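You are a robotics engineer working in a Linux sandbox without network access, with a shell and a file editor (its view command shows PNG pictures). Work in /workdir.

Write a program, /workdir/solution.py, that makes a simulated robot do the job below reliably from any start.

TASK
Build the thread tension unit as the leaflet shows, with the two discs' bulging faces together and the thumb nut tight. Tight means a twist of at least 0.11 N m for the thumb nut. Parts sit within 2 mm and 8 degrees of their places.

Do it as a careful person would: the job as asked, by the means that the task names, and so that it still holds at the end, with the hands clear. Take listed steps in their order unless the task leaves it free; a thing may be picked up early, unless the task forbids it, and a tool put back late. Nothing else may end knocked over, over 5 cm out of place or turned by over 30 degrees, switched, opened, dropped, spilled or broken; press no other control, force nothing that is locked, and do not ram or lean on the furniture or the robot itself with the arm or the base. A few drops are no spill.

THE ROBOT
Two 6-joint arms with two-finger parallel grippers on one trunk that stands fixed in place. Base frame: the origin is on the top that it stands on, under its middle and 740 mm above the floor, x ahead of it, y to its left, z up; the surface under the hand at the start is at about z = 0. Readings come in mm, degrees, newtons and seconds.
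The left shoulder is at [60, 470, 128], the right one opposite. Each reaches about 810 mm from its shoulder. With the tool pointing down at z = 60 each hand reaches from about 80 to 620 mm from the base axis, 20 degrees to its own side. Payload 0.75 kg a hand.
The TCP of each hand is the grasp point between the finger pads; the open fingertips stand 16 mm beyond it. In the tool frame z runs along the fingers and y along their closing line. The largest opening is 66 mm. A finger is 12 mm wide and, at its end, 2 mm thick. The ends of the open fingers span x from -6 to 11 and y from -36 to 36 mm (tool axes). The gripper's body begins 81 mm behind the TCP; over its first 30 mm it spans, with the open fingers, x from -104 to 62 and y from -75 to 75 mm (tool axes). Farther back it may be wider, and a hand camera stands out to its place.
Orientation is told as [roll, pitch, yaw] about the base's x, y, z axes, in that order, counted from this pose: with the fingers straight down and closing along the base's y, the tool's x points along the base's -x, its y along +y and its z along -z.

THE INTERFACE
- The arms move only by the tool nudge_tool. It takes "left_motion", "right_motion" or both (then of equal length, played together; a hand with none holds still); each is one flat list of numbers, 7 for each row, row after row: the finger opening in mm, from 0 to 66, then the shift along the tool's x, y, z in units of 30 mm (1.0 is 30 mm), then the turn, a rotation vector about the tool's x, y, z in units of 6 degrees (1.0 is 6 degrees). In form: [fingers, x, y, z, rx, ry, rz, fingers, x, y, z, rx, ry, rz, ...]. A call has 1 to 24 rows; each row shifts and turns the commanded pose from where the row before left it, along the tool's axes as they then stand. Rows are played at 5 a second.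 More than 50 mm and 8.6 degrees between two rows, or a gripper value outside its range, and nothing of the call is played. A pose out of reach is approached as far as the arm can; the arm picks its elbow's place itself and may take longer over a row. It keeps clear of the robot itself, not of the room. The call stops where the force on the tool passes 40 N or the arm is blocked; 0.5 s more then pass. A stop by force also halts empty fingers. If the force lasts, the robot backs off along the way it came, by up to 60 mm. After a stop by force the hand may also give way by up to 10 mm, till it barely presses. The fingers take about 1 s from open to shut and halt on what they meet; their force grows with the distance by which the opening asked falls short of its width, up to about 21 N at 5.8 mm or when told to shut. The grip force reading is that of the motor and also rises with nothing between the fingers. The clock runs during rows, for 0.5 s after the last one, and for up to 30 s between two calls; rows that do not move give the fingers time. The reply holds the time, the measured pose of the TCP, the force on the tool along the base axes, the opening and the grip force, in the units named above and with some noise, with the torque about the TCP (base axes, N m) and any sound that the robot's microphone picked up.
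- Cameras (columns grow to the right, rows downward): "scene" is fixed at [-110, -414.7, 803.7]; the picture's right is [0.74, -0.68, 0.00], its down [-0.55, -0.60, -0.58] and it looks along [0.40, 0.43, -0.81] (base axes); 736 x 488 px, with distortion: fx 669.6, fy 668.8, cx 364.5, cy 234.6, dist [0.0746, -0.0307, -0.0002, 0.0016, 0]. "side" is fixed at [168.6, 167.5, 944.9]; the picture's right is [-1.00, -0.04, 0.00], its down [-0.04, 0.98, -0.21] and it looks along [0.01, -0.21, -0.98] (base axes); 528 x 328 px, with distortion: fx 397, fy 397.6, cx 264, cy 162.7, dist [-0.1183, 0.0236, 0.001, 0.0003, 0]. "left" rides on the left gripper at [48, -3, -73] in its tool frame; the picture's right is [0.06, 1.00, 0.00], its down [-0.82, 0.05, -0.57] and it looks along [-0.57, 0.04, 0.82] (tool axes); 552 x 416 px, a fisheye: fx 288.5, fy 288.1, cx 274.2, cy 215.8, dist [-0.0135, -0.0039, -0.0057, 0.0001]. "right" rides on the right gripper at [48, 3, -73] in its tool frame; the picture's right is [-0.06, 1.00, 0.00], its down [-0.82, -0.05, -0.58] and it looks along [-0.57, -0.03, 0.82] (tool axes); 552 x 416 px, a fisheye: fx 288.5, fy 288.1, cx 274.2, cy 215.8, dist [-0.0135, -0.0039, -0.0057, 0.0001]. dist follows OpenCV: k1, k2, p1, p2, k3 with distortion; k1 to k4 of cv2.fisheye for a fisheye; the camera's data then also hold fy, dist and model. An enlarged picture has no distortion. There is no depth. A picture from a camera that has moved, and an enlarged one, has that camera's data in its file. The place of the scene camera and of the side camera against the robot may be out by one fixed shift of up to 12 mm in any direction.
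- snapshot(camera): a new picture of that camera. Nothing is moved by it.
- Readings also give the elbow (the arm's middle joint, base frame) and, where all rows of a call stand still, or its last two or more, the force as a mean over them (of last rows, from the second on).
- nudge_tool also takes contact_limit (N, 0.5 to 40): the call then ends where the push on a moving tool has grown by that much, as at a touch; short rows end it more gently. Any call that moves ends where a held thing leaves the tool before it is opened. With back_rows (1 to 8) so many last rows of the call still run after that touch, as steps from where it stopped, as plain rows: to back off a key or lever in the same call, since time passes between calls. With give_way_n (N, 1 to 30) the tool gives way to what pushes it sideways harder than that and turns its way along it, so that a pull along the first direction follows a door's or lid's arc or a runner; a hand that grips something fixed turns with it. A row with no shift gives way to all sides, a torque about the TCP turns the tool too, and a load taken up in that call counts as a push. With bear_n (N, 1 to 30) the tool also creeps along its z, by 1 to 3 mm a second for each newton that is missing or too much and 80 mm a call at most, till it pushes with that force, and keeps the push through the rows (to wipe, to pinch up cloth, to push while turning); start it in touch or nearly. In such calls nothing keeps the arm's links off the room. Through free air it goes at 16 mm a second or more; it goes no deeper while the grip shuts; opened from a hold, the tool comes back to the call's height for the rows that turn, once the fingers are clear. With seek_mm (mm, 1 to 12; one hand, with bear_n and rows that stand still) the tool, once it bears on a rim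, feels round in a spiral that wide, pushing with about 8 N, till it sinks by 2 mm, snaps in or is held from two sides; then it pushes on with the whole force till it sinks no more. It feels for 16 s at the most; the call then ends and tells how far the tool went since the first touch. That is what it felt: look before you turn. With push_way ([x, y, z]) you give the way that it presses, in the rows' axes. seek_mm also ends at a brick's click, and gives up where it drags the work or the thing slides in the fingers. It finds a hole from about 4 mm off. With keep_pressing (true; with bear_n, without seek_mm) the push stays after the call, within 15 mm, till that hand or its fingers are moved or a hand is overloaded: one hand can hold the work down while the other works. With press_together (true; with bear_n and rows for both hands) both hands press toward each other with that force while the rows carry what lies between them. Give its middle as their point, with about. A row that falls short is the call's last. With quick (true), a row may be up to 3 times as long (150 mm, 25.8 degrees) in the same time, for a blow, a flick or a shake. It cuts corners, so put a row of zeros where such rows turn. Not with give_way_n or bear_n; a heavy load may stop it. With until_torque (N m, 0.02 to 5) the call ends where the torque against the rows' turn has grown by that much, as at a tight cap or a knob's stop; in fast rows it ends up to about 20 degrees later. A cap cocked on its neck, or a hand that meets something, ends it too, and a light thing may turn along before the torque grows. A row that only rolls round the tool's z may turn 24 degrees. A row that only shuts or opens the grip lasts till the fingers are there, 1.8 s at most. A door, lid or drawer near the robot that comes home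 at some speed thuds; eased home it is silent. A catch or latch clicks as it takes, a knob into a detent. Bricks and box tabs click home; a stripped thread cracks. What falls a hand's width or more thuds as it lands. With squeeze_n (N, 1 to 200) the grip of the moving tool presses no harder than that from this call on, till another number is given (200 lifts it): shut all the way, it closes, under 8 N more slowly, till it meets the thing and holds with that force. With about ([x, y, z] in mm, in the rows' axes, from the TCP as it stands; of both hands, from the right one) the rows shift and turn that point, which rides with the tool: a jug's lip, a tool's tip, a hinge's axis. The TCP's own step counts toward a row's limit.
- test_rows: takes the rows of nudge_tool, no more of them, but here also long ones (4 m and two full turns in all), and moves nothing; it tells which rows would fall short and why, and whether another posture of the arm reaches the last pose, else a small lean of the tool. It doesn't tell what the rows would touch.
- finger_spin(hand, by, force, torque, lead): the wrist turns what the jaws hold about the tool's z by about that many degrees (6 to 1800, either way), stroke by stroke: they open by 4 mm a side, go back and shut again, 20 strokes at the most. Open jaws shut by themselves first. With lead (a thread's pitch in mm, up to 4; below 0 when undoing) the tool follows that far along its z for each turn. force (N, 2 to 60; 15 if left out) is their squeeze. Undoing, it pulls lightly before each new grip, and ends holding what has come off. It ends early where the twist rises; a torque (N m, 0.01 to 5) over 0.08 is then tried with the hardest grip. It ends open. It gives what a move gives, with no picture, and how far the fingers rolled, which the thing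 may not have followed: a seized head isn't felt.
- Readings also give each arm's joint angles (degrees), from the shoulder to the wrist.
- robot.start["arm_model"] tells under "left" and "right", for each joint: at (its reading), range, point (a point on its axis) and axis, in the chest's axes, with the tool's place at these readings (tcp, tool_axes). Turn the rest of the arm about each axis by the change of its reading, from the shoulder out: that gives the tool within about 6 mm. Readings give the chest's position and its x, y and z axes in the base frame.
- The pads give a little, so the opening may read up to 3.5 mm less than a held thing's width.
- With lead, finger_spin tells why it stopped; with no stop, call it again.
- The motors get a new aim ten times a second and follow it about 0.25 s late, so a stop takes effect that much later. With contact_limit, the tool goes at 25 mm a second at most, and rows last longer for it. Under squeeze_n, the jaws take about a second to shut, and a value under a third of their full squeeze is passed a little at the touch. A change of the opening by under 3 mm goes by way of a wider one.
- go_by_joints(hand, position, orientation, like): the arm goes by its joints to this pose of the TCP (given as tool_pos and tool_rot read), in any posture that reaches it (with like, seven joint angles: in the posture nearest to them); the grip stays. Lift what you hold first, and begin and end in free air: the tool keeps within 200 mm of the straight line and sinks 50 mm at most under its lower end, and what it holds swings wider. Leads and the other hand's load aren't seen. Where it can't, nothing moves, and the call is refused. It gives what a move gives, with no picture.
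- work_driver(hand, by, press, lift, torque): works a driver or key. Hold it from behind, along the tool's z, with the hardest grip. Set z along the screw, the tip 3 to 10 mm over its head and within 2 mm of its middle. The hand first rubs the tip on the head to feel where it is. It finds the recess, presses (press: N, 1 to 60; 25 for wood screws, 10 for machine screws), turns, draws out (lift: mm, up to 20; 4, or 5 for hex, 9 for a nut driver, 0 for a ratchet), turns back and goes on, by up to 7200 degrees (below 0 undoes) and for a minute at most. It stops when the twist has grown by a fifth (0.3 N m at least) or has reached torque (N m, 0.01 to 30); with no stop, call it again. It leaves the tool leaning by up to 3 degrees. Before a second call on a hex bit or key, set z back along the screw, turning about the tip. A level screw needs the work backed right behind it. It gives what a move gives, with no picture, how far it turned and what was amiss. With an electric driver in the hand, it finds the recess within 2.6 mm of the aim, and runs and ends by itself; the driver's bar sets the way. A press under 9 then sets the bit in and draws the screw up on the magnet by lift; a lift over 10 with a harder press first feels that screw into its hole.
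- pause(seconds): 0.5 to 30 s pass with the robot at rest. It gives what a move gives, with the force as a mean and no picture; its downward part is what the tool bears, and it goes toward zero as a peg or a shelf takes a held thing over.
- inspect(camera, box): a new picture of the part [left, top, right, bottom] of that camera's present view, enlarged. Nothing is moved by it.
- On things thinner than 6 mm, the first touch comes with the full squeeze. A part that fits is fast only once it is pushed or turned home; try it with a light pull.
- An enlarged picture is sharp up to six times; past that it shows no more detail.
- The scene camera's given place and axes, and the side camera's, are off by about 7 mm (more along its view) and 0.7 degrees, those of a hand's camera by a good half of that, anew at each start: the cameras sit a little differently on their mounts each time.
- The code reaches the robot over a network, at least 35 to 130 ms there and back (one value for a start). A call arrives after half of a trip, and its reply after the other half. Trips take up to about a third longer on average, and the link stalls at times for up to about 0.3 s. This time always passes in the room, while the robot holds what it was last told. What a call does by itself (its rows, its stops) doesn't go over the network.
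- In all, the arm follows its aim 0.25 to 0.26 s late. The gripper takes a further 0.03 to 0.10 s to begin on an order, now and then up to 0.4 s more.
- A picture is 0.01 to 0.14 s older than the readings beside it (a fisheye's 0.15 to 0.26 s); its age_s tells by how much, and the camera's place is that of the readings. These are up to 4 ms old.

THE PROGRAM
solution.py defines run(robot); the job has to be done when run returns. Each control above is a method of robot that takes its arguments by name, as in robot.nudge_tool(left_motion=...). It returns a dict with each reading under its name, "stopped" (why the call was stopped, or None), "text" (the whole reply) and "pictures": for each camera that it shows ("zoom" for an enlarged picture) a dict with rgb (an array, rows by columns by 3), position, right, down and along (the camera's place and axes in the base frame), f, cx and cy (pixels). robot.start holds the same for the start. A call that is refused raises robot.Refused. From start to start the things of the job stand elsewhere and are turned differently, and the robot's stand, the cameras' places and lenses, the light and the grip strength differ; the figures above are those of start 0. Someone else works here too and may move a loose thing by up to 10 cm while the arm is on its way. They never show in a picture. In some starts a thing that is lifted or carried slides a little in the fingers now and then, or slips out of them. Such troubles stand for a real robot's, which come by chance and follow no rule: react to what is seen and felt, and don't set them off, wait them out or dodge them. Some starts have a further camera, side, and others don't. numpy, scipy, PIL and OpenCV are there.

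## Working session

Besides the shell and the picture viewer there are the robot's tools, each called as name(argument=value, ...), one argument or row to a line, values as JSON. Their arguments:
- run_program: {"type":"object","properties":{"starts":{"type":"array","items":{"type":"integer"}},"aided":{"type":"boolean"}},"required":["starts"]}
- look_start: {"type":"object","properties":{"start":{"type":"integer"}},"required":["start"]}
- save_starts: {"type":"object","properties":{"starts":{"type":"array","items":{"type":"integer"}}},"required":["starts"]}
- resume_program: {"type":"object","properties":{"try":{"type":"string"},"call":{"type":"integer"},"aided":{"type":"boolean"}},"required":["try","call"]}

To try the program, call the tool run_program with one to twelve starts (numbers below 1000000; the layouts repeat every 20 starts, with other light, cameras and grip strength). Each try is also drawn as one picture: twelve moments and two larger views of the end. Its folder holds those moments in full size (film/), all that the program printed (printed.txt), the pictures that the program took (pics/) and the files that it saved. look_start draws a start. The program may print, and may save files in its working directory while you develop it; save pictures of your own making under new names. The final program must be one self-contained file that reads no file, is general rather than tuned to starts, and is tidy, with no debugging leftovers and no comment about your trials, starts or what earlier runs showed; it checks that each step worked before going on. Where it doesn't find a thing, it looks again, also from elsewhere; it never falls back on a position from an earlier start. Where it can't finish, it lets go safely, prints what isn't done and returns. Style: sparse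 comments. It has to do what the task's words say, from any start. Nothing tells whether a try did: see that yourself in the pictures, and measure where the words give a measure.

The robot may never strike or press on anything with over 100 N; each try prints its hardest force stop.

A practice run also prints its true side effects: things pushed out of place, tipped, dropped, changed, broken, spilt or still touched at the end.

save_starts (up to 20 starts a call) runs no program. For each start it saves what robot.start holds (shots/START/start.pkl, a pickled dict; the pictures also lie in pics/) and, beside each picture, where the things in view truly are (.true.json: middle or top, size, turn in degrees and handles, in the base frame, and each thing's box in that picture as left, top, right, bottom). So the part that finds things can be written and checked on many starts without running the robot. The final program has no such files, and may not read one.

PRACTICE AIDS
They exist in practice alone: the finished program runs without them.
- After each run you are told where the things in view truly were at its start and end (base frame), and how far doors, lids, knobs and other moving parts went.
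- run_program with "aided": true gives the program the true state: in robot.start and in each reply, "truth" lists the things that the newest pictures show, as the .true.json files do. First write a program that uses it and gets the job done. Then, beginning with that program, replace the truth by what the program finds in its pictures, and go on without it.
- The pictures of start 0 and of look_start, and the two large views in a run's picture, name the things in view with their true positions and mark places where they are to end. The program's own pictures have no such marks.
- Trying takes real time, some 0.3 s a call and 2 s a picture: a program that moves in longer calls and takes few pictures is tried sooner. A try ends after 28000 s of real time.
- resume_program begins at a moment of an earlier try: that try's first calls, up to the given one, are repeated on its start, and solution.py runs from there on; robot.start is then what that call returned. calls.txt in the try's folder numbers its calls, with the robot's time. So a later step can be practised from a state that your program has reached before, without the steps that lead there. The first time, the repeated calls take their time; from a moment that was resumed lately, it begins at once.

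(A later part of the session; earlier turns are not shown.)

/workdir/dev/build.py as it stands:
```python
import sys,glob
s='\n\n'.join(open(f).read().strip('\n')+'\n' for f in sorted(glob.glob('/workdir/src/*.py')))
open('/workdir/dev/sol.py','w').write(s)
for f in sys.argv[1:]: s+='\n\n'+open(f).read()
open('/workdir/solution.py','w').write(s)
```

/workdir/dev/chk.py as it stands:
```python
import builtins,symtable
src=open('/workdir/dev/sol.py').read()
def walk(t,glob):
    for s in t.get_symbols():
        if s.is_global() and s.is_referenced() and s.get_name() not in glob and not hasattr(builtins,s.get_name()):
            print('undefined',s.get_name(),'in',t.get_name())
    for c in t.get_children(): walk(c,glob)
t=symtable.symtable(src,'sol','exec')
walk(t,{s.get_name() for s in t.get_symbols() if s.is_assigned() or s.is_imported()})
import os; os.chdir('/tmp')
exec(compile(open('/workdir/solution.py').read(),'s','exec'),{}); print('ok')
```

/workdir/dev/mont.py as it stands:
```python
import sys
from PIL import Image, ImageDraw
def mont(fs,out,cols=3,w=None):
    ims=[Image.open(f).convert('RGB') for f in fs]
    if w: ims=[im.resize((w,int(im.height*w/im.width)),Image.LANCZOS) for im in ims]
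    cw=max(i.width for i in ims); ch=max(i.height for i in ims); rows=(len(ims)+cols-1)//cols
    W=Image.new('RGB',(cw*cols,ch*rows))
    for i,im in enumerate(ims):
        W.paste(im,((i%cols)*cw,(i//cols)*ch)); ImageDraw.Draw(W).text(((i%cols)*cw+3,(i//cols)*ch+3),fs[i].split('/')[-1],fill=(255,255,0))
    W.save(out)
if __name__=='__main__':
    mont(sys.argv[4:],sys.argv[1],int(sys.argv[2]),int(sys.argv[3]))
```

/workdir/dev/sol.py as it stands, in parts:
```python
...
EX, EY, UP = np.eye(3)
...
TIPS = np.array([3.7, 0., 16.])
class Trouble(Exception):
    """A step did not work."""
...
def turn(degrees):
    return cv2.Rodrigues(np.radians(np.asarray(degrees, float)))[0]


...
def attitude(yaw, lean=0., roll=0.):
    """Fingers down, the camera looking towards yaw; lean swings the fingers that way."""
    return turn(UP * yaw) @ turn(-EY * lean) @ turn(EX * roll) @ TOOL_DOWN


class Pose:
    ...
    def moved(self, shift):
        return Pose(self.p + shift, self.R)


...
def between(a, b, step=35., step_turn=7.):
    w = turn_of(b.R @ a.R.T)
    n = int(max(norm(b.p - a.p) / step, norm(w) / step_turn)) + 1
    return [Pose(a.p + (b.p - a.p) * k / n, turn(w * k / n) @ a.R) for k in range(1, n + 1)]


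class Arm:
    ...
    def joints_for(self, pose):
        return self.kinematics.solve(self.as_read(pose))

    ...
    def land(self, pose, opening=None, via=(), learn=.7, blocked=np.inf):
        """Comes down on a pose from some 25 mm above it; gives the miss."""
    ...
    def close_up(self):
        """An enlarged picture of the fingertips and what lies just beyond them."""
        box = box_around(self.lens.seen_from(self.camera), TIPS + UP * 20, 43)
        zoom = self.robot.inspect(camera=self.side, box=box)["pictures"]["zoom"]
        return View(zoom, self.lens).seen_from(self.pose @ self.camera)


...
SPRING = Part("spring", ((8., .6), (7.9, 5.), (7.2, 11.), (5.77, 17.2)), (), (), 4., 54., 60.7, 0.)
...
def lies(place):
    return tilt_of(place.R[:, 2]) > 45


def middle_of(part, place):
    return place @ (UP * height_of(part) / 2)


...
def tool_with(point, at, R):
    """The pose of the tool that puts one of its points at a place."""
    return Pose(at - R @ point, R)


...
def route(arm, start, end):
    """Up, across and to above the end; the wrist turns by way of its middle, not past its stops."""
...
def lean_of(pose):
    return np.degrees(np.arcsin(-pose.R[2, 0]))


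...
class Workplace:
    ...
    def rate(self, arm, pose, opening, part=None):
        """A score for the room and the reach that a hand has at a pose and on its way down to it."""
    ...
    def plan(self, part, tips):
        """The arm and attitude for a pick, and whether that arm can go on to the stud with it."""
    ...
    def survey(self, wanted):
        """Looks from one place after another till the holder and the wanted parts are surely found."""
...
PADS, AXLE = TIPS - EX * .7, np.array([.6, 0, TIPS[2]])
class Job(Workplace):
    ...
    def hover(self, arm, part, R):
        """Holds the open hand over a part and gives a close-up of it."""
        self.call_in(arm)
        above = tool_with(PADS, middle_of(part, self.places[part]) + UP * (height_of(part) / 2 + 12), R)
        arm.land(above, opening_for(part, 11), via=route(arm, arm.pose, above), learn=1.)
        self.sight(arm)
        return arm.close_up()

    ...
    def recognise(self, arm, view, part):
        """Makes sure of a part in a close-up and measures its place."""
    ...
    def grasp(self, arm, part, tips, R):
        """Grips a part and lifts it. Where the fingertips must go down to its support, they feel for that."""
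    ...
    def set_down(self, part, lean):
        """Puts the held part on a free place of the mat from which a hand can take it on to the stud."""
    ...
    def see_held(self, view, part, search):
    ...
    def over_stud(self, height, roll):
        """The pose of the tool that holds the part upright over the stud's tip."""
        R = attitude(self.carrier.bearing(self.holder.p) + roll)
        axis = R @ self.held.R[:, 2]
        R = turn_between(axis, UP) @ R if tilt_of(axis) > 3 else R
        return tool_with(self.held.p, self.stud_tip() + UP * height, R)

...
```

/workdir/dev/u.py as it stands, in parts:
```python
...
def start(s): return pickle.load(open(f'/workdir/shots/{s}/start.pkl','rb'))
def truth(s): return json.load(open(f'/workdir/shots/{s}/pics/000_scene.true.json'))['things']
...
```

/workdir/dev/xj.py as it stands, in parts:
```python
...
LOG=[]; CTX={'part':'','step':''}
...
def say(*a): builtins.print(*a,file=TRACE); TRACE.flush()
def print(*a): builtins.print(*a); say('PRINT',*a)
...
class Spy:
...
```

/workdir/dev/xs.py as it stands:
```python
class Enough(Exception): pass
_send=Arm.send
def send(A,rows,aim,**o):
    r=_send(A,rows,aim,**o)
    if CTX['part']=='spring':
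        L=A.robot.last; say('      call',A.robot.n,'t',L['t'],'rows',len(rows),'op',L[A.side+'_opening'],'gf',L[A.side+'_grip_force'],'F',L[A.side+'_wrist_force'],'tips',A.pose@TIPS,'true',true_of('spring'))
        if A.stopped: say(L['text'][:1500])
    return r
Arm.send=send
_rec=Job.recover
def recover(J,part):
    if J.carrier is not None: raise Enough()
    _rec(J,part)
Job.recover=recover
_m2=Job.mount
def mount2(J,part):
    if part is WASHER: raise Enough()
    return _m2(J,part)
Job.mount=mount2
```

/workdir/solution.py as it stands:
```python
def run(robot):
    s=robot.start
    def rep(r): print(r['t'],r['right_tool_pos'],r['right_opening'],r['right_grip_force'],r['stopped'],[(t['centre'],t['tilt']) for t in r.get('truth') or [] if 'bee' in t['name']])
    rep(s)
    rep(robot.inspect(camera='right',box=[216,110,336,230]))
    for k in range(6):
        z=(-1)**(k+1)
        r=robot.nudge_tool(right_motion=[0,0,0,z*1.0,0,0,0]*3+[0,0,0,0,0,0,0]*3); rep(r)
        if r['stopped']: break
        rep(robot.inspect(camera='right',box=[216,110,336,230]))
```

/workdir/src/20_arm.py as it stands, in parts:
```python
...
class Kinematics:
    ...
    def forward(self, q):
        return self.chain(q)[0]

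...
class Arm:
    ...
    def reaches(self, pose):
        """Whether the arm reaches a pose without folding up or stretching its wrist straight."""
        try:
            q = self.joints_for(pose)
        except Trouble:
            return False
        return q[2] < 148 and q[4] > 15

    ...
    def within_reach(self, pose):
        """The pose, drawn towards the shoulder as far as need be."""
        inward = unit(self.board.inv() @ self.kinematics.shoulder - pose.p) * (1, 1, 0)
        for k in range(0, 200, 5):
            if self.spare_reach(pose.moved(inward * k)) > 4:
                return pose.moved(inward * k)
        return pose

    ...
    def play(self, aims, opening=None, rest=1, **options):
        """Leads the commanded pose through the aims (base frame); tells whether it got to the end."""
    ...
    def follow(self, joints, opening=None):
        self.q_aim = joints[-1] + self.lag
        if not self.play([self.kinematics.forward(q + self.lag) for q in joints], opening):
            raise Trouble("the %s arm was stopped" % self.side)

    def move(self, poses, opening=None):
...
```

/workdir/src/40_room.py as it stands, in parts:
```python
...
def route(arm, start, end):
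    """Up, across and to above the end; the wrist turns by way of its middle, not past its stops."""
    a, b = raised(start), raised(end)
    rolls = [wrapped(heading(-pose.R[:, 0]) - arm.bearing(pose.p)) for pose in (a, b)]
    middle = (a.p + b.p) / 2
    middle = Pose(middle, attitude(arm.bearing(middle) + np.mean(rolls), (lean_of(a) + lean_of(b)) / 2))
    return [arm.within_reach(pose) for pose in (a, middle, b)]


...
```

resume_program(
  try="028_start105",
  call=113,
  aided=true,
)

```text
start 105: the program crashed; ended at 166 s after 1 calls; force stops 0; side effects: tension spring is still touched; picture: runs/032_start105/film.png
truly, at the start (base frame, mm): tension disc middle [220.0, -175.0, 21.0], turned -90.0 degrees; tension disc middle [210.0, 145.0, 21.0], turned -90.0 degrees; spring cup middle [275.0, -100.0, 21.0], turned -90.0 degrees; beehive spring middle [368.0, 8.0, 20.0], turned -154.0 degrees; stop washer middle [320.0, -185.0, 20.0], turned -90.0 degrees; numbered dial middle [403.0, 111.0, 18.0], turned 1.0 degrees; thumb nut middle [221.0, 216.0, 18.0], turned -156.0 degrees; tension stud holder middle [270.0, 20.0, 51.0], turned -90.0 degrees; tension unit job board middle [295.0, 20.0, 13.0], turned -90.0 degrees; tension unit leaflet middle [571.0, 18.0, 133.0], turned -90.0 degrees
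truly, at the end (base frame, mm): tension disc middle [270.0, 20.0, 48.0], turned -80.0 degrees; tension disc middle [270.0, 19.0, 51.0], turned -98.0 degrees; spring cup middle [270.0, 20.0, 57.0], turned -82.0 degrees; beehive spring middle [367.0, 6.0, 35.0], turned -154.0 degrees; stop washer middle [320.0, -185.0, 20.0], turned -90.0 degrees; numbered dial middle [403.0, 111.0, 18.0], turned 1.0 degrees; thumb nut middle [221.0, 216.0, 18.0], turned -156.0 degrees; tension unit job board middle [295.0, 20.0, 13.0], turned -90.0 degrees; tension stud holder middle [270.0, 20.0, 51.0], turned -90.0 degrees; tension unit leaflet middle [571.0, 18.0, 133.0], turned -90.0 degrees
truly, parts that move: white mailer left inner wall turns from 90 (shut) to 0 (open) degrees: 0 at the start, 0 to 0 on the way, 0 at the end; white mailer left lid wing turns from 90 (shut) to 0 (open) degrees: 0 at the start, 0 to 0 on the way, 0 at the end; white mailer left outer wall turns from 90 (shut) to 0 (open) degrees: -0 at the start, -0 to -0 on the way, -0 at the end
165.8 [363.9, 8.6, 49.2] 14.7 24.0 None [([367.0, 6.0, 35.0], 1)]
Traceback (most recent call last):
  File "solution.py", line 5, in run
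    rep(robot.inspect(camera='right',box=[216,110,336,230]))
    ~~~^^^^^^^^^^^^^^^^^^^^^^^^^^^^^^^^^^^^^^^^^^^^^^^^^^^^^
  File "solution.py", line 3, in rep
    def rep(r): print(r['t'],r['right_tool_pos'],r['right_opening'],r['right_grip_force'],r['stopped'],[(t['centre'],t['tilt']) for t in r.get('truth') or [] if 'bee' in t['name']])
                      ~^^^^^
KeyError: 't'
```

```bash
cd /workdir && sed -i "s/print(r\['t'\],r\['right_tool_pos'\],r\['right_opening'\],r\['right_grip_force'\],r\['stopped'\],/print(r.get('t'),r.get('right_tool_pos'),r.get('right_opening'),r.get('right_grip_force'),r.get('stopped'),/" solution.py
```

```text
(no output)
```

resume_program(
  try="028_start105",
  call=113,
  aided=true,
)

```text
start 105: the program ran to its end; ended at 177 s after 13 calls; force stops 0; side effects: tension spring is still touched; tension spring does not stay where it was left; picture: runs/033_start105/film.png
truly, at the start (base frame, mm): tension disc middle [220.0, -175.0, 21.0], turned -90.0 degrees; tension disc middle [210.0, 145.0, 21.0], turned -90.0 degrees; spring cup middle [275.0, -100.0, 21.0], turned -90.0 degrees; beehive spring middle [368.0, 8.0, 20.0], turned -154.0 degrees; stop washer middle [320.0, -185.0, 20.0], turned -90.0 degrees; numbered dial middle [403.0, 111.0, 18.0], turned 1.0 degrees; thumb nut middle [221.0, 216.0, 18.0], turned -156.0 degrees; tension stud holder middle [270.0, 20.0, 51.0], turned -90.0 degrees; tension unit job board middle [295.0, 20.0, 13.0], turned -90.0 degrees; tension unit leaflet middle [571.0, 18.0, 133.0], turned -90.0 degrees
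truly, at the end (base frame, mm): tension disc middle [270.0, 20.0, 48.0], turned -80.0 degrees; tension disc middle [270.0, 19.0, 51.0], turned -98.0 degrees; spring cup middle [270.0, 20.0, 57.0], turned -82.0 degrees; beehive spring middle [371.0, 10.0, 54.0], turned -154.0 degrees; stop washer middle [320.0, -185.0, 20.0], turned -90.0 degrees; numbered dial middle [403.0, 111.0, 18.0], turned 1.0 degrees; thumb nut middle [221.0, 216.0, 18.0], turned -156.0 degrees; tension unit job board middle [295.0, 20.0, 13.0], turned -90.0 degrees; tension stud holder middle [270.0, 20.0, 51.0], turned -90.0 degrees; tension unit leaflet middle [571.0, 18.0, 133.0], turned -90.0 degrees
165.8 [363.9, 8.6, 49.2] 14.7 24.0 None [([367.0, 6.0, 35.0], 1)]
None None None None None [([367.0, 6.0, 35.0], 1)]
167.6 [360.1, -7.2, 141.1] 14.7 23.8 None [([363.0, -9.0, 127.0], 1)]
None None None None None [([363.0, -9.0, 127.0], 1)]
169.4 [368.0, 10.0, 69.4] 14.7 24.2 None [([371.0, 8.0, 55.0], 1)]
None None None None None [([371.0, 8.0, 55.0], 1)]
171.2 [359.0, -10.1, 141.1] 14.7 23.9 None [([362.0, -12.0, 127.0], 1)]
None None None None None [([362.0, -12.0, 127.0], 1)]
173.1 [368.4, 9.5, 71.5] 14.7 24.8 None [([371.0, 8.0, 57.0], 1)]
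None None None None None [([371.0, 8.0, 57.0], 1)]
174.9 [362.3, -5.9, 139.2] 14.7 24.0 None [([365.0, -8.0, 125.0], 1)]
None None None None None [([365.0, -8.0, 125.0], 1)]
176.7 [367.7, 11.7, 68.1] 14.7 23.8 None [([371.0, 10.0, 54.0], 1)]
None None None None None [([371.0, 10.0, 54.0], 1)]
```

```bash
cd /workdir/runs/033_start105/pics && ls | tr '\n' ' '; python3 /workdir/dev/mont.py /workdir/v/a.png 2 600 $(ls *zoom.png | head -1) ../../028_start100/pics/162_zoom.png
```

```text
140_zoom.json 140_zoom.png 142_zoom.json 142_zoom.png 144_zoom.json 144_zoom.png 146_zoom.json 146_zoom.png 149_zoom.json 149_zoom.png 151_zoom.json 151_zoom.png 153_zoom.json 153_zoom.png 
```

View /workdir/v/a.png

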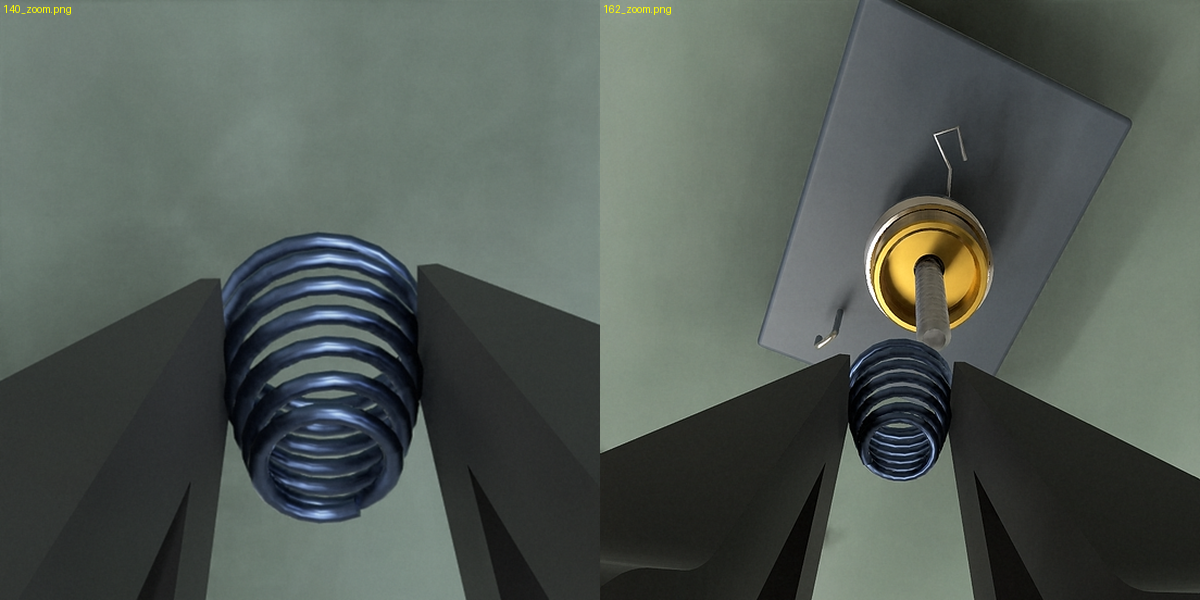

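```bash
cd /workdir; cat runs/027_start*/printed.txt | cut -c1-400; python3 dev/build.py dev/xj.py dev/xs.py && python3 dev/chk.py
```

```text
lower disc h58: d0 z24 t58; upper disc h61: d24 z13 t0; spring cup h115: d22 z16 t180; spring h42: d3 z20 t0; stop washer h38: d4 z20 t0; dial h51: d2 z18 t0; thumb nut h25: d7 z18 t0
lower disc h60: d23 z13 t180; upper disc h36: d12 z21 t180; spring cup h51: d16 z21 t33; spring h28: d14 z20 t0; stop washer h59: d23 z12 t180; dial h37: d14 z18 t0; thumb nut h25: d15 z18 t0
lower disc h65: d21 z13 t180; upper disc h58: d27 z13 t0; spring cup h32: d6 z21 t0; spring h48: d7 z20 t0; stop washer h128: d6 z12 t0; dial h107: d118 z18 t180; thumb nut h28: d5 z18 t0
lower disc h37: d30 z13 t180; upper disc h39: d15 z21 t180; spring cup h114: d14 z16 t0; spring h30: d15 z20 t0; stop washer h37: d24 z12 t0; dial h55: d13 z18 t0; thumb nut h112: d13 z18 t0
lower disc h129: d5 z13 t0; upper disc h128: d7 z13 t180; spring cup h53: d7 z21 t34; spring h41: d4 z20 t0; stop washer h39: d4 z20 t0; dial h107: d6 z18 t0; thumb nut the thumb nut is not where it was seen
lower disc h39: d9 z21 t0; upper disc h61: d11 z22 t126; spring cup h34: d10 z21 t0; spring h56: d6 z19 t103; stop washer h39: d13 z20 t0; dial h121: d16 z18 t0; thumb nut h58: d13 z18 t0
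ok
```

run_program(
  starts=[100,105],
  aided=false,
)

```text
start 100: the program ran to its end; ended at 156 s after 107 calls; force stops 0; side effects: none; picture: runs/034_start100/film.png
truly, at the start (base frame, mm): tension disc middle [170.0, -175.0, 21.0], turned -90.0 degrees; tension disc middle [160.0, 145.0, 21.0], turned -90.0 degrees; spring cup middle [225.0, -100.0, 21.0], turned -90.0 degrees; beehive spring middle [74.0, 76.0, 9.0], turned -147.0 degrees; stop washer middle [270.0, -185.0, 20.0], turned -90.0 degrees; numbered dial middle [299.0, 223.0, 18.0], turned 26.0 degrees; thumb nut middle [314.0, 161.0, 18.0], turned 36.0 degrees; tension unit leaflet middle [515.0, 20.0, 133.0], turned -90.0 degrees; tension stud holder middle [220.0, 20.0, 51.0], turned -90.0 degrees; tension unit job board middle [245.0, 20.0, 13.0], turned -90.0 degrees
truly, at the end (base frame, mm): tension disc middle [220.0, 20.0, 47.0], turned -93.0 degrees; tension disc middle [220.0, 20.0, 50.0], turned -85.0 degrees; spring cup middle [220.0, 20.0, 56.0], turned -78.0 degrees; beehive spring middle [220.0, 20.0, 63.0], turned 125.0 degrees; stop washer middle [270.0, -185.0, 20.0], turned -90.0 degrees; numbered dial middle [299.0, 223.0, 18.0], turned 26.0 degrees; thumb nut middle [314.0, 161.0, 18.0], turned 36.0 degrees; tension stud holder middle [220.0, 20.0, 51.0], turned -90.0 degrees; tension unit job board middle [245.0, 20.0, 13.0], turned -90.0 degrees; tension unit leaflet middle [515.0, 20.0, 133.0], turned -90.0 degrees; white mailer left lid wing middle [243.0, -794.0, 2.0], turned to 0.0 degrees (shut 90.0, open 0.0); white mailer left inner wall middle [83.0, -716.0, 2.0], turned to 0.0 degrees (shut 90.0, open 0.0); white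 mailer left back ear middle [162.0, -782.0, 2.0], turned to 0.0 degrees (shut 90.0, open 0.0); white mailer left wall top middle [83.0, -745.0, 2.0], turned to 0.0 degrees (shut 90.0, open 0.0)
truly, parts that move: white mailer left lid wing turns from 90 (shut) to 0 (open) degrees: 0 at the start, 0 to 0 on the way, 0 at the end; white mailer left inner wall turns from 90 (shut) to 0 (open) degrees: 0 at the start, 0 to 0 on the way, 0 at the end; white mailer left back ear turns from 90 (shut) to 0 (open) degrees: 0 at the start, 0 to 0 on the way, 0 at the end; white mailer left wall top turns from 90 (shut) to 0 (open) degrees: 0 at the start, 0 to 0 on the way, 0 at the end
(most recent call last):
  File "solution.py", line 1637, in run
    try: _run(Spy(robot))
         ~~~~^^^^^^^^^^^^
  File "solution.py", line 1546, in run
    step()
    ~~~~^^
  File "solution.py", line 1524, in build
    self.mount(part)
    ~~~~~~~~~~^^^^^^
  File "solution.py", line 1659, in mount2
    if part is WASHER: raise Enough()
                       ^^^^^^^^^^^^^^
<run_path>.Enough

left 3 pics 49 t 156 real 266

start 105: the program ran to its end; ended at 163 s after 116 calls; force stops 0; side effects: none; picture: runs/034_start105/film.png
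truly, at the start (base frame, mm): tension disc middle [220.0, -175.0, 21.0], turned -90.0 degrees; tension disc middle [210.0, 145.0, 21.0], turned -90.0 degrees; spring cup middle [275.0, -100.0, 21.0], turned -90.0 degrees; beehive spring middle [368.0, 8.0, 20.0], turned -154.0 degrees; stop washer middle [320.0, -185.0, 20.0], turned -90.0 degrees; numbered dial middle [403.0, 111.0, 18.0], turned 1.0 degrees; thumb nut middle [221.0, 216.0, 18.0], turned -156.0 degrees; tension stud holder middle [270.0, 20.0, 51.0], turned -90.0 degrees; tension unit job board middle [295.0, 20.0, 13.0], turned -90.0 degrees; tension unit leaflet middle [571.0, 18.0, 133.0], turned -90.0 degrees
truly, at the end (base frame, mm): tension disc middle [270.0, 20.0, 47.0], turned -80.0 degrees; tension disc middle [270.0, 20.0, 50.0], turned -97.0 degrees; spring cup middle [270.0, 20.0, 56.0], turned -82.0 degrees; beehive spring middle [270.0, 19.0, 63.0], turned -175.0 degrees; stop washer middle [320.0, -185.0, 20.0], turned -90.0 degrees; numbered dial middle [403.0, 111.0, 18.0], turned 0.0 degrees; thumb nut middle [221.0, 216.0, 18.0], turned -156.0 degrees; tension stud holder middle [270.0, 20.0, 51.0], turned -90.0 degrees; tension unit job board middle [295.0, 20.0, 13.0], turned -90.0 degrees; tension unit leaflet middle [571.0, 18.0, 133.0], turned -90.0 degrees
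truly, parts that move: white mailer left inner wall turns from 90 (shut) to 0 (open) degrees: 0 at the start, 0 to 0 on the way, 0 at the end; white mailer left lid wing turns from 90 (shut) to 0 (open) degrees: 0 at the start, 0 to 0 on the way, 0 at the end; white mailer left outer wall turns from 90 (shut) to 0 (open) degrees: -0 at the start, -0 to -0 on the way, -0 at the end
(most recent call last):
  File "solution.py", line 1637, in run
    try: _run(Spy(robot))
         ~~~~^^^^^^^^^^^^
  File "solution.py", line 1546, in run
    step()
    ~~~~^^
  File "solution.py", line 1524, in build
    self.mount(part)
    ~~~~~~~~~~^^^^^^
  File "solution.py", line 1659, in mount2
    if part is WASHER: raise Enough()
                       ^^^^^^^^^^^^^^
<run_path>.Enough

left 3 pics 51 t 163 real 282
```

```bash
cd /workdir && cat dev/u.py | head -40; cat dev/xr.py dev/xt.py | head -60; cat runs/028_start105/pics/297_left.json; echo; cat runs/028_start105/pics/004_scene.json; ls shots/5
```

```text
import sys,pickle,json,glob,os; sys.path.insert(0,'/workdir/dev')
os.environ['OMP_NUM_THREADS']='1'
from sol import *
from v0 import save
np.set_printoptions(precision=2, suppress=True, linewidth=200)
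def start(s): return pickle.load(open(f'/workdir/shots/{s}/start.pkl','rb'))
def truth(s): return json.load(open(f'/workdir/shots/{s}/pics/000_scene.true.json'))['things']
def rd(r,h):
    a=r[h+'_tool_rot']; return Pose(r[h+'_tool_pos'],turn(UP*a[2])@turn(EY*a[1])@turn(EX*a[0])@TOOL_DOWN)
def draw(v,X,scale=1,im=None,col=(255,0,255),rad=10):
    if im is None: im=cv2.resize(v.image.astype(np.uint8),None,fx=scale,fy=scale,interpolation=cv2.INTER_CUBIC)
    for u in (v.project(np.asarray(X).reshape(-1,3))+.5)*scale-.5:
        if np.all(np.abs(u)<1e4): cv2.circle(im,(int(round(u[0]*16)),int(round(u[1]*16))),rad,col,-1,cv2.LINE_AA,4)
    return im
def label(im,t,y=14): cv2.putText(im,t,(3,y),0,.45,(0,0,0),3); cv2.putText(im,t,(3,y),0,.45,(255,255,0),1); return im
def pts(curves): return np.vstack([c.X for c in curves])
def logs(run):
    L=pickle.load(open(glob.glob(f'/workdir/runs/{run}/log.pkl')[0],'rb'))
    for e in L:
        if 'view' in e:
            v=View.__new__(View); v.__dict__.update(e['view']); v.image=(cv2.imdecode(v.image,1) if v.image.ndim<3 else v.image).astype(np.float32); v.pose=Pose(*v.pose); e['v']=v
        for k in ('pose','read','camera','holder','board'):
            if k in e: e[k]=Pose(*e[k])
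    return L
def sheet(ims,cols,w,out='/workdir/v/a.png'):
    ims=[cv2.resize(i,(w,int(i.shape[0]*w/i.shape[1])),interpolation=cv2.INTER_AREA) for i in ims]; h=max(i.shape[0] for i in ims)
    S=np.zeros((h*((len(ims)+cols-1)//cols),w*cols,3),np.uint8)
    for k,i in enumerate(ims): S[k//cols*h:k//cols*h+i.shape[0],k%cols*w:k%cols*w+w]=i
    cv2.imwrite(out,S[...,::-1])
def restore(robot,run,k,layout):
    L=pickle.load(open('/workdir/runs/%s/log.pkl'%run,'rb')); e=L[k]
    st=pickle.load(open('/workdir/shots/%d/start.pkl'%layout,'rb'))
    S=Spy(robot); S.start=st; J=Job(S); J.board=Pose(*e['board']); J.holder=Pose(*e['holder'])
    A=[a for a in J.arms if a.side==e['side']][0]
    for a in J.arms: a.board=J.board; a.take(robot.start); a.aim=a.read; a.parked=a is not A; a.opening_aim=float(np.clip(a.opening,0,66))
    A.camera=Pose(*e['camera']); A.correct(Pose(*e['pose'])); A.calibrated=True
    return J,A
def run(robot):
    J,A=restore(robot,'025_start53',138,13)
    nut=J.holder.p+UP*80
    def yaw(): return true_of('thumb nut')[0][1],true_of('holder'),true_of('numbered dial')[0][1]
    def stroke(step,total,pads=PADS,dz=0,twist=.13,wait=6):
        global nutp
        n=J.see_nut(A,nut); J.regrip(A,n+UP*dz,pads); y=yaw()
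        A.roll(4,32,0); A.play([],0,rest=wait); t0=A.torque.copy(); g=J.robot.last[A.side+'_grip_force']; op=A.opening
        c=pads*(1,1,0); m=A.pose@pads-n
        rows=[];prev=A.aim
        for a in np.arange(step,total+1,step):
            P=A.aim@Pose(c-turn(UP*a)@c,turn(UP*a)); s=prev.inv()@P; prev=P
            rows.append([0,*(s.p/30),*(turn_of(s.R)/6)])
        ok=A.send(rows,prev,until_torque=twist); t1=A.torque.copy()
        A.roll(A.wrist-SWING,32,2); A.close_up()
        builtins.print('step',step,'dz',dz,'twist',twist,'taken',not ok,'grip',g,op,'tz %.2f'%(t1-t0)[2],'miss',m,y,'->',yaw()[0])
    stroke(3,36); stroke(3,36); stroke(1.5,30); stroke(8,48); stroke(8,48,twist=.14); stroke(3,36,dz=-2.5); stroke(3,36,dz=-2.5,twist=.14); stroke(3,36,dz=2.5);stroke(3,36,wait=12)
    stroke(3,36,pads=PADS+EX*1.5); stroke(3,36,pads=PADS-EX*1.5); stroke(8,48,dz=-2.5,twist=.15)
    for tw in (.1,.11,.12,.13): stroke(3,36,twist=tw)
{"position": [183.5, 148.5, 130.4], "right": [0.9621, 0.2715, -0.0251], "down": [0.2401, -0.7999, 0.5499], "along": [0.1292, -0.5351, -0.8348], "f": 288.5, "cx": 274.2, "cy": 215.8, "fy": 288.1, "dist": [-0.0135, -0.0039, -0.0057, 0.0001], "model": "fisheye", "age_s": 0.216}
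{"position": [-115.7, -320.8, 820.1], "right": [0.7372, -0.6757, 0.0], "down": [-0.5647, -0.6162, -0.549], "along": [0.3709, 0.4047, -0.8358], "f": 660.3, "cx": 364.5, "cy": 234.6, "fy": 659.5, "dist": [0.0746, -0.0307, -0.0002, 0.0016, 0], "model": "radial", "age_s": 0.07}pics
start.pkl
```

```bash
cd /workdir && cat > dev/t30.py <<'E'
from u import *
class Rb:
    Refused=Exception
    def __init__(s,n): s.start=start(n)
def job(n):
    J=Job(Rb(n)); T={t['name']:t for t in truth(n)}
    h=[t for t in truth(n) if 'holder' in t['name']][0]['centre']
    J.board=Pose([h[0],h[1],0])
    for a in J.arms: a.board=J.board
    return J
if __name__=='__main__':
    J=job(5); A=J.arms[0]; print(A.kinematics.limits)
    for yaw in range(0,360,20):
        place=Pose([187-270,90,20],turn(UP*yaw)@turn(EY*103)); tips=middle_of(SPRING,place); out=[]
        for arm in J.arms:
            for way,*leans in ((0, -38, 47), (180, 47, -38), (0, -30, 47), (180, 39, -38)):
                R=attitude(yaw+way,leans[0]); P=tool_with(PADS,tips+R[:,2]*4,R); s=J.rate(arm,P,30,SPRING)
                if s>-1e9:
                    st=tool_with(PADS,tips+UP*20,attitude(-60)); ps=route(arm,st,P); qs=[]
                    try:
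                        for a,b in zip(ps,ps[1:]):
                            for p in between(a,b): qs.append(arm.joints_for(p))
                        qs=np.array(qs); m='q4 %d q2 %d dq %d'%(qs[:,4].min(),qs[:,2].max(),np.abs(np.diff(qs,axis=0)).max())
                    except Trouble: m='FAIL'
                    out.append((arm.side,way,leans[0],int(s),m))
        print(yaw,out)
E
cd dev && python3 t30.py
```

```text
[[-175.  175.]
 [-104.   70.]
 [   2.  178.]
 [-175.  175.]
 [-105.  126.]
 [-175.  175.]]
0 [('left', 0, -38, 21, 'q4 79 q2 94 dq 3'), ('left', 180, 47, 24, 'q4 61 q2 109 dq 8'), ('left', 0, -30, 27, 'q4 79 q2 94 dq 4'), ('left', 180, 39, 21, 'q4 63 q2 107 dq 9')]
20 [('left', 0, -38, 53, 'q4 78 q2 97 dq 4'), ('left', 180, 47, 32, 'q4 56 q2 112 dq 10'), ('left', 0, -30, 59, 'q4 78 q2 97 dq 4'), ('left', 180, 39, 58, 'q4 59 q2 109 dq 9')]
40 [('left', 0, -38, 53, 'q4 71 q2 109 dq 4'), ('left', 180, 47, 32, 'q4 52 q2 116 dq 11'), ('left', 0, -30, 61, 'q4 70 q2 107 dq 5'), ('left', 180, 39, 58, 'q4 56 q2 113 dq 10')]
60 [('left', 0, -38, 53, 'q4 57 q2 119 dq 5'), ('left', 180, 47, 32, 'q4 47 q2 123 dq 12'), ('left', 0, -30, 61, 'q4 58 q2 115 dq 5'), ('left', 180, 39, 58, 'q4 51 q2 119 dq 10')]
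80 [('left', 0, -38, 53, 'q4 41 q2 127 dq 5'), ('left', 180, 47, 32, 'q4 37 q2 132 dq 16'), ('left', 0, -30, 61, 'q4 46 q2 122 dq 6'), ('left', 180, 39, 58, 'q4 41 q2 127 dq 16')]
100 [('left', 180, 47, 32, 'q4 18 q2 137 dq 23')]
120 [('left', 180, 47, 32, 'q4 19 q2 137 dq 16')]
140 [('left', 0, -38, 61, 'q4 42 q2 127 dq 5'), ('left', 180, 47, 55, 'q4 39 q2 132 dq 15'), ('left', 0, -30, 61, 'q4 47 q2 122 dq 6'), ('left', 180, 39, 61, 'q4 42 q2 126 dq 12')]
160 [('left', 0, -38, 61, 'q4 58 q2 119 dq 5'), ('left', 180, 47, 55, 'q4 51 q2 122 dq 11'), ('left', 0, -30, 61, 'q4 59 q2 115 dq 5'), ('left', 180, 39, 61, 'q4 54 q2 118 dq 12')]
180 [('left', 180, 39, 55, 'q4 59 q2 111 dq 9')]
200 [('left', 180, 47, 55, 'q4 61 q2 109 dq 9'), ('left', 0, -30, 22, 'q4 78 q2 97 dq 5'), ('left', 180, 39, 61, 'q4 63 q2 107 dq 8'), ('right', 180, 47, 55, 'FAIL'), ('right', 0, -30, 22, 'FAIL'), ('right', 180, 39, 61, 'q4 74 q2 56 dq 5')]
220 [('left', 180, 47, 55, 'q4 65 q2 105 dq 9'), ('left', 0, -30, 23, 'q4 78 q2 94 dq 5'), ('left', 180, 39, 61, 'q4 67 q2 104 dq 8'), ('right', 180, 47, 55, 'FAIL'), ('right', 0, -30, 23, 'FAIL'), ('right', 180, 39, 61, 'FAIL')]
240 [('left', 180, 39, 55, 'q4 69 q2 101 dq 8'), ('right', 180, 39, 55, 'FAIL')]
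260 [('left', 0, -38, 45, 'q4 82 q2 91 dq 5'), ('left', 0, -30, 49, 'q4 81 q2 92 dq 4'), ('left', 180, 39, 50, 'q4 71 q2 99 dq 7'), ('right', 180, 39, 50, 'FAIL')]
280 []
300 []
320 []
340 []
```

```bash
cd /workdir && python3 - <<'E'
def sub(f,a,b):
    s=open(f).read(); assert s.count(a)==1,(f,a,s.count(a)); open(f,'w').write(s.replace(a,b))
sub('src/20_arm.py','''        self.q_aim = joints[-1] + self.lag
        if not self.play([self.kinematics.forward(q + self.lag) for q in joints], opening):
            raise Trouble("the %s arm was stopped" % self.side)
''','''        path, self.q_aim = [self.q], joints[-1] + self.lag
        for q in joints:
            path += list(np.linspace(path[-1], q, int(np.abs(q - path[-1]).max() / 12) + 2)[1:])
        if not self.play([self.kinematics.forward(q + self.lag) for q in path[1:]], opening):
            raise Trouble("the %s arm was stopped (%s)" % (self.side, self.stopped.split(":")[-1].split(";")[0].strip()))
''')
sub('src/40_room.py','''    return [arm.within_reach(pose) for pose in (a, middle, b)]
''','''    a, middle, b = (arm.within_reach(pose) for pose in (a, middle, b))
    return [pose for pose in [a, *between(a, middle), *between(middle, b)][:-1] if arm.reaches(pose)] + [b]
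''')
E
grep -h "STOP" runs/02[2-7]*/trace.txt | sed -E 's/[0-9.]+/N/g' | sort | uniq -c | sort -rn | head
```

```text
    139     STOP nudge_tool stopped in row N (left hand): the torque grew by the amount asked; the commanded pose is now the measured one
     10     STOP nudge_tool stopped in row N (right hand): the torque grew by the amount asked; the commanded pose is now the measured one
      2     STOP nudge_tool stopped in row N (right hand): the torque grew by the amount asked; the commanded pose is now the measured on
      1     STOP nudge_tool stopped in row N (right hand): the held thing left the tool; the commanded pose is now the measured one
      1     STOP nudge_tool stopped in row N (left hand): the held thing left the tool; the commanded pose is now the measured one
```

```bash
cd /workdir && grep -l "held thing left" runs/02[2-7]*/trace.txt; cat > dev/xg.py <<'E'
def run(robot):
    S=Spy(robot); J=Job(S); out=[]; part=SPRING
    try:
        J.survey(J.loose)
        for depth in (1.5,3,4.6,6,7.5,9,10.5):
            CTX['part']='spring %.1f'%depth; say('=====',depth)
            arm,R,onward=J.plan(part,J.places[part].p+UP*part.grip)
            J.recognise(arm,J.hover(arm,part,R),part)
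            if lies(J.places[part]): out.append('lies'); break
            J.grasp(arm,part,J.places[part].p+UP*depth,R)
            s='d%.1f op%.1f'%(depth,arm.opening); rel=[]
            for k in range(5):
                high=J.over_stud(14,0).moved(EY*60*np.sign(arm.kinematics.shoulder[1])*(k%2))
                arm.land(high,via=route(arm,arm.pose,high)); arm.land(high); J.see_held(arm.close_up(),part,4)
                rel.append('%.1f/%.1f/%.1f'%(*(J.held.p-TIPS)[[0,2]],arm.opening))
            out.append(s+' '+rel[0]+' '+rel[-1])
            J.set_down(part,lean_of(arm.pose))
    except Exception as e: out.append(str(depth)+' '+repr(e)[:150]); say(traceback.format_exc())
    finally: pickle.dump(LOG,open('log.pkl','wb')); builtins.print('; '.join(out))
E
python3 dev/build.py dev/xj.py dev/xg.py && python3 dev/chk.py
```

```text
runs/022_start27/trace.txt
runs/024_start55/trace.txt
ok
```

run_program(
  starts=[105,100,3,6],
  aided=true,
)

```text
start 105: the program ran to its end; ended at 184 s after 120 calls; force stops 0; side effects: none; picture: runs/035_start105/film.png
truly, at the start (base frame, mm): tension disc middle [220.0, -175.0, 21.0], turned -90.0 degrees; tension disc middle [210.0, 145.0, 21.0], turned -90.0 degrees; spring cup middle [275.0, -100.0, 21.0], turned -90.0 degrees; beehive spring middle [368.0, 8.0, 20.0], turned -154.0 degrees; stop washer middle [320.0, -185.0, 20.0], turned -90.0 degrees; numbered dial middle [403.0, 111.0, 18.0], turned 1.0 degrees; thumb nut middle [221.0, 216.0, 18.0], turned -156.0 degrees; tension stud holder middle [270.0, 20.0, 51.0], turned -90.0 degrees; tension unit job board middle [295.0, 20.0, 13.0], turned -90.0 degrees; tension unit leaflet middle [571.0, 18.0, 133.0], turned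 -90.0 degrees
truly, at the end (base frame, mm): tension disc middle [220.0, -175.0, 21.0], turned -90.0 degrees; tension disc middle [210.0, 145.0, 21.0], turned -90.0 degrees; spring cup middle [275.0, -100.0, 21.0], turned -90.0 degrees; beehive spring middle [296.0, -80.0, 21.0], turned 130.0 degrees; stop washer middle [320.0, -185.0, 20.0], turned -90.0 degrees; numbered dial middle [403.0, 111.0, 18.0], turned 1.0 degrees; thumb nut middle [221.0, 216.0, 18.0], turned -156.0 degrees; tension stud holder middle [270.0, 20.0, 51.0], turned -90.0 degrees; tension unit job board middle [295.0, 20.0, 13.0], turned -90.0 degrees; tension unit leaflet middle [571.0, 18.0, 133.0], turned -90.0 degrees
truly, parts that move: white mailer left inner wall turns from 90 (shut) to 0 (open) degrees: 0 at the start, 0 to 0 on the way, 0 at the end; white mailer left lid wing turns from 90 (shut) to 0 (open) degrees: 0 at the start, 0 to 0 on the way, 0 at the end; white mailer left outer wall turns from 90 (shut) to 0 (open) degrees: -0 at the start, -0 to -0 on the way, -0 at the end
d1.5 op15.0 1.7/2.8/15.0 1.9/4.2/15.0; d3.0 op15.4 -0.9/4.0/15.4 -1.5/4.5/15.4; d4.6 op15.0 -1.2/4.6/15.0 -0.8/6.0/15.0; 6 Trouble('the right arm was stopped (the held thing left the tool)')

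start 100: the program ran to its end; ended at 203 s after 128 calls; force stops 0; side effects: none; picture: runs/035_start100/film.png
truly, at the start (base frame, mm): tension disc middle [170.0, -175.0, 21.0], turned -90.0 degrees; tension disc middle [160.0, 145.0, 21.0], turned -90.0 degrees; spring cup middle [225.0, -100.0, 21.0], turned -90.0 degrees; beehive spring middle [74.0, 76.0, 9.0], turned -147.0 degrees; stop washer middle [270.0, -185.0, 20.0], turned -90.0 degrees; numbered dial middle [299.0, 223.0, 18.0], turned 26.0 degrees; thumb nut middle [314.0, 161.0, 18.0], turned 36.0 degrees; tension unit leaflet middle [515.0, 20.0, 133.0], turned -90.0 degrees; tension stud holder middle [220.0, 20.0, 51.0], turned -90.0 degrees; tension unit job board middle [245.0, 20.0, 13.0], turned -90.0 degrees
truly, at the end (base frame, mm): tension disc middle [170.0, -175.0, 21.0], turned -90.0 degrees; tension disc middle [160.0, 145.0, 21.0], turned -90.0 degrees; spring cup middle [225.0, -100.0, 21.0], turned -90.0 degrees; beehive spring middle [260.0, 135.0, 20.0], turned 139.0 degrees; stop washer middle [270.0, -185.0, 20.0], turned -90.0 degrees; numbered dial middle [299.0, 223.0, 18.0], turned 26.0 degrees; thumb nut middle [314.0, 161.0, 18.0], turned 36.0 degrees; tension stud holder middle [220.0, 20.0, 51.0], turned -90.0 degrees; tension unit job board middle [245.0, 20.0, 13.0], turned -90.0 degrees; tension unit leaflet middle [515.0, 20.0, 133.0], turned -90.0 degrees; white mailer left lid wing middle [243.0, -794.0, 2.0], turned to 0.0 degrees (shut 90.0, open 0.0); white mailer left inner wall middle [83.0, -716.0, 2.0], turned to 0.0 degrees (shut 90.0, open 0.0); white mailer left back ear middle [162.0, -782.0, 2.0], turned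 to 0.0 degrees (shut 90.0, open 0.0); white mailer left wall top middle [83.0, -745.0, 2.0], turned to 0.0 degrees (shut 90.0, open 0.0)
truly, parts that move: white mailer left lid wing turns from 90 (shut) to 0 (open) degrees: 0 at the start, 0 to 0 on the way, 0 at the end; white mailer left inner wall turns from 90 (shut) to 0 (open) degrees: 0 at the start, 0 to 0 on the way, 0 at the end; white mailer left back ear turns from 90 (shut) to 0 (open) degrees: 0 at the start, 0 to 0 on the way, 0 at the end; white mailer left wall top turns from 90 (shut) to 0 (open) degrees: 0 at the start, 0 to 0 on the way, 0 at the end
d1.5 op15.1 -2.4/1.0/15.1 -2.2/0.6/15.1; d3.0 op15.4 -0.7/2.9/15.4 -0.3/2.3/15.4; d4.6 op15.1 -0.6/5.4/15.1 0.4/8.7/13.0; d6.0 op14.8 -1.5/6.5/14.8 1.0/6.8/13.3; 6 Trouble('the left arm was stopped (the held thing left the tool)')

start 3: the program ran to its end; ended at 20 s after 27 calls; force stops 0; side effects: none; picture: runs/035_start3/film.png
truly, at the start (base frame, mm): tension disc middle [220.0, -225.0, 21.0], turned -90.0 degrees; tension disc middle [210.0, 95.0, 21.0], turned -90.0 degrees; spring cup middle [275.0, -150.0, 21.0], turned -90.0 degrees; beehive spring middle [164.0, -23.0, 20.0], turned 127.0 degrees; stop washer middle [320.0, -235.0, 20.0], turned -90.0 degrees; numbered dial middle [355.0, -58.0, 18.0], turned -131.0 degrees; thumb nut middle [361.0, -141.0, 18.0], turned -52.0 degrees; tension stud holder middle [270.0, -30.0, 51.0], turned -90.0 degrees; tension unit job board middle [295.0, -30.0, 13.0], turned -90.0 degrees
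truly, at the end (base frame, mm): tension disc middle [220.0, -225.0, 21.0], turned -90.0 degrees; tension disc middle [210.0, 95.0, 21.0], turned -90.0 degrees; spring cup middle [275.0, -150.0, 21.0], turned -90.0 degrees; beehive spring middle [222.0, -102.0, 20.0], turned 67.0 degrees; stop washer middle [320.0, -235.0, 20.0], turned -90.0 degrees; numbered dial middle [355.0, -58.0, 18.0], turned -131.0 degrees; thumb nut middle [361.0, -141.0, 18.0], turned -52.0 degrees; tension stud holder middle [270.0, -30.0, 51.0], turned -90.0 degrees; tension unit job board middle [295.0, -30.0, 13.0], turned -90.0 degrees; tension unit leaflet middle [564.0, -16.0, 133.0], turned -91.0 degrees
truly, parts that move: white mailer left inner wall turns from 90 (shut) to 0 (open) degrees: 0 at the start, 0 to 0 on the way, 0 at the end
1.5 Trouble('the spring is not where it was seen')

start 6: the program ran to its end; ended at 365 s after 226 calls; force stops 0; side effects: none; picture: runs/035_start6/film.png
truly, at the start (base frame, mm): tension disc middle [170.0, -175.0, 21.0], turned -90.0 degrees; tension disc middle [160.0, 145.0, 21.0], turned -90.0 degrees; spring cup middle [225.0, -100.0, 21.0], turned -90.0 degrees; beehive spring middle [255.0, 284.0, 20.0], turned -128.0 degrees; stop washer middle [270.0, -185.0, 20.0], turned -90.0 degrees; numbered dial middle [290.0, 182.0, 18.0], turned 135.0 degrees; thumb nut middle [177.0, 239.0, 18.0], turned -104.0 degrees; tension unit leaflet middle [515.0, 20.0, 133.0], turned -90.0 degrees; tension stud holder middle [220.0, 20.0, 51.0], turned -90.0 degrees; tension unit job board middle [245.0, 20.0, 13.0], turned -90.0 degrees
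truly, at the end (base frame, mm): tension disc middle [170.0, -175.0, 21.0], turned -90.0 degrees; tension disc middle [160.0, 145.0, 21.0], turned -90.0 degrees; spring cup middle [225.0, -100.0, 21.0], turned -90.0 degrees; beehive spring middle [-57.0, 117.0, 8.0], turned -50.0 degrees; stop washer middle [270.0, -185.0, 20.0], turned -90.0 degrees; numbered dial middle [290.0, 182.0, 18.0], turned 135.0 degrees; thumb nut middle [177.0, 239.0, 18.0], turned -104.0 degrees; tension stud holder middle [220.0, 20.0, 51.0], turned -90.0 degrees; tension unit job board middle [245.0, 20.0, 13.0], turned -90.0 degrees; tension unit leaflet middle [515.0, 20.0, 133.0], turned -90.0 degrees; white mailer left lid wing middle [243.0, -794.0, 2.0], turned to 0.0 degrees (shut 90.0, open 0.0); white mailer left inner wall middle [83.0, -716.0, 2.0], turned to 0.0 degrees (shut 90.0, open 0.0); white mailer left back ear middle [162.0, -782.0, 2.0], turned to 0.0 degrees (shut 90.0, open 0.0); white mailer left wall top middle [83.0, -745.0, 2.0], turned to 0.0 degrees (shut 90.0, open 0.0)
truly, parts that move: white mailer left lid wing turns from 90 (shut) to 0 (open) degrees: 0 at the start, 0 to 0 on the way, 0 at the end; white mailer left inner wall turns from 90 (shut) to 0 (open) degrees: 0 at the start, 0 to 0 on the way, 0 at the end; white mailer left wall top turns from 90 (shut) to 0 (open) degrees: 0 at the start, 0 to 0 on the way, 0 at the end; white mailer left back ear turns from 90 (shut) to 0 (open) degrees: 0 at the start, 0 to 0 on the way, 0 at the end
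d1.5 op15.5 -0.6/1.7/15.5 0.6/-0.2/15.5; d3.0 op15.5 -0.6/3.6/15.5 -1.0/4.4/15.5; d4.6 op15.5 0.5/2.5/15.5 1.4/0.8/15.5; d6.0 op15.2 -0.5/5.6/14.9 -0.8/6.1/14.9; d7.5 op14.9 -0.7/8.2/14.2 -5.9/11.8/14.2; d9.0 op14.5 -1.2/9.2/14.5 -2.1/9.5/14.5; 10.5 Trouble('the left arm was stopped (the held thing left the tool)')
```

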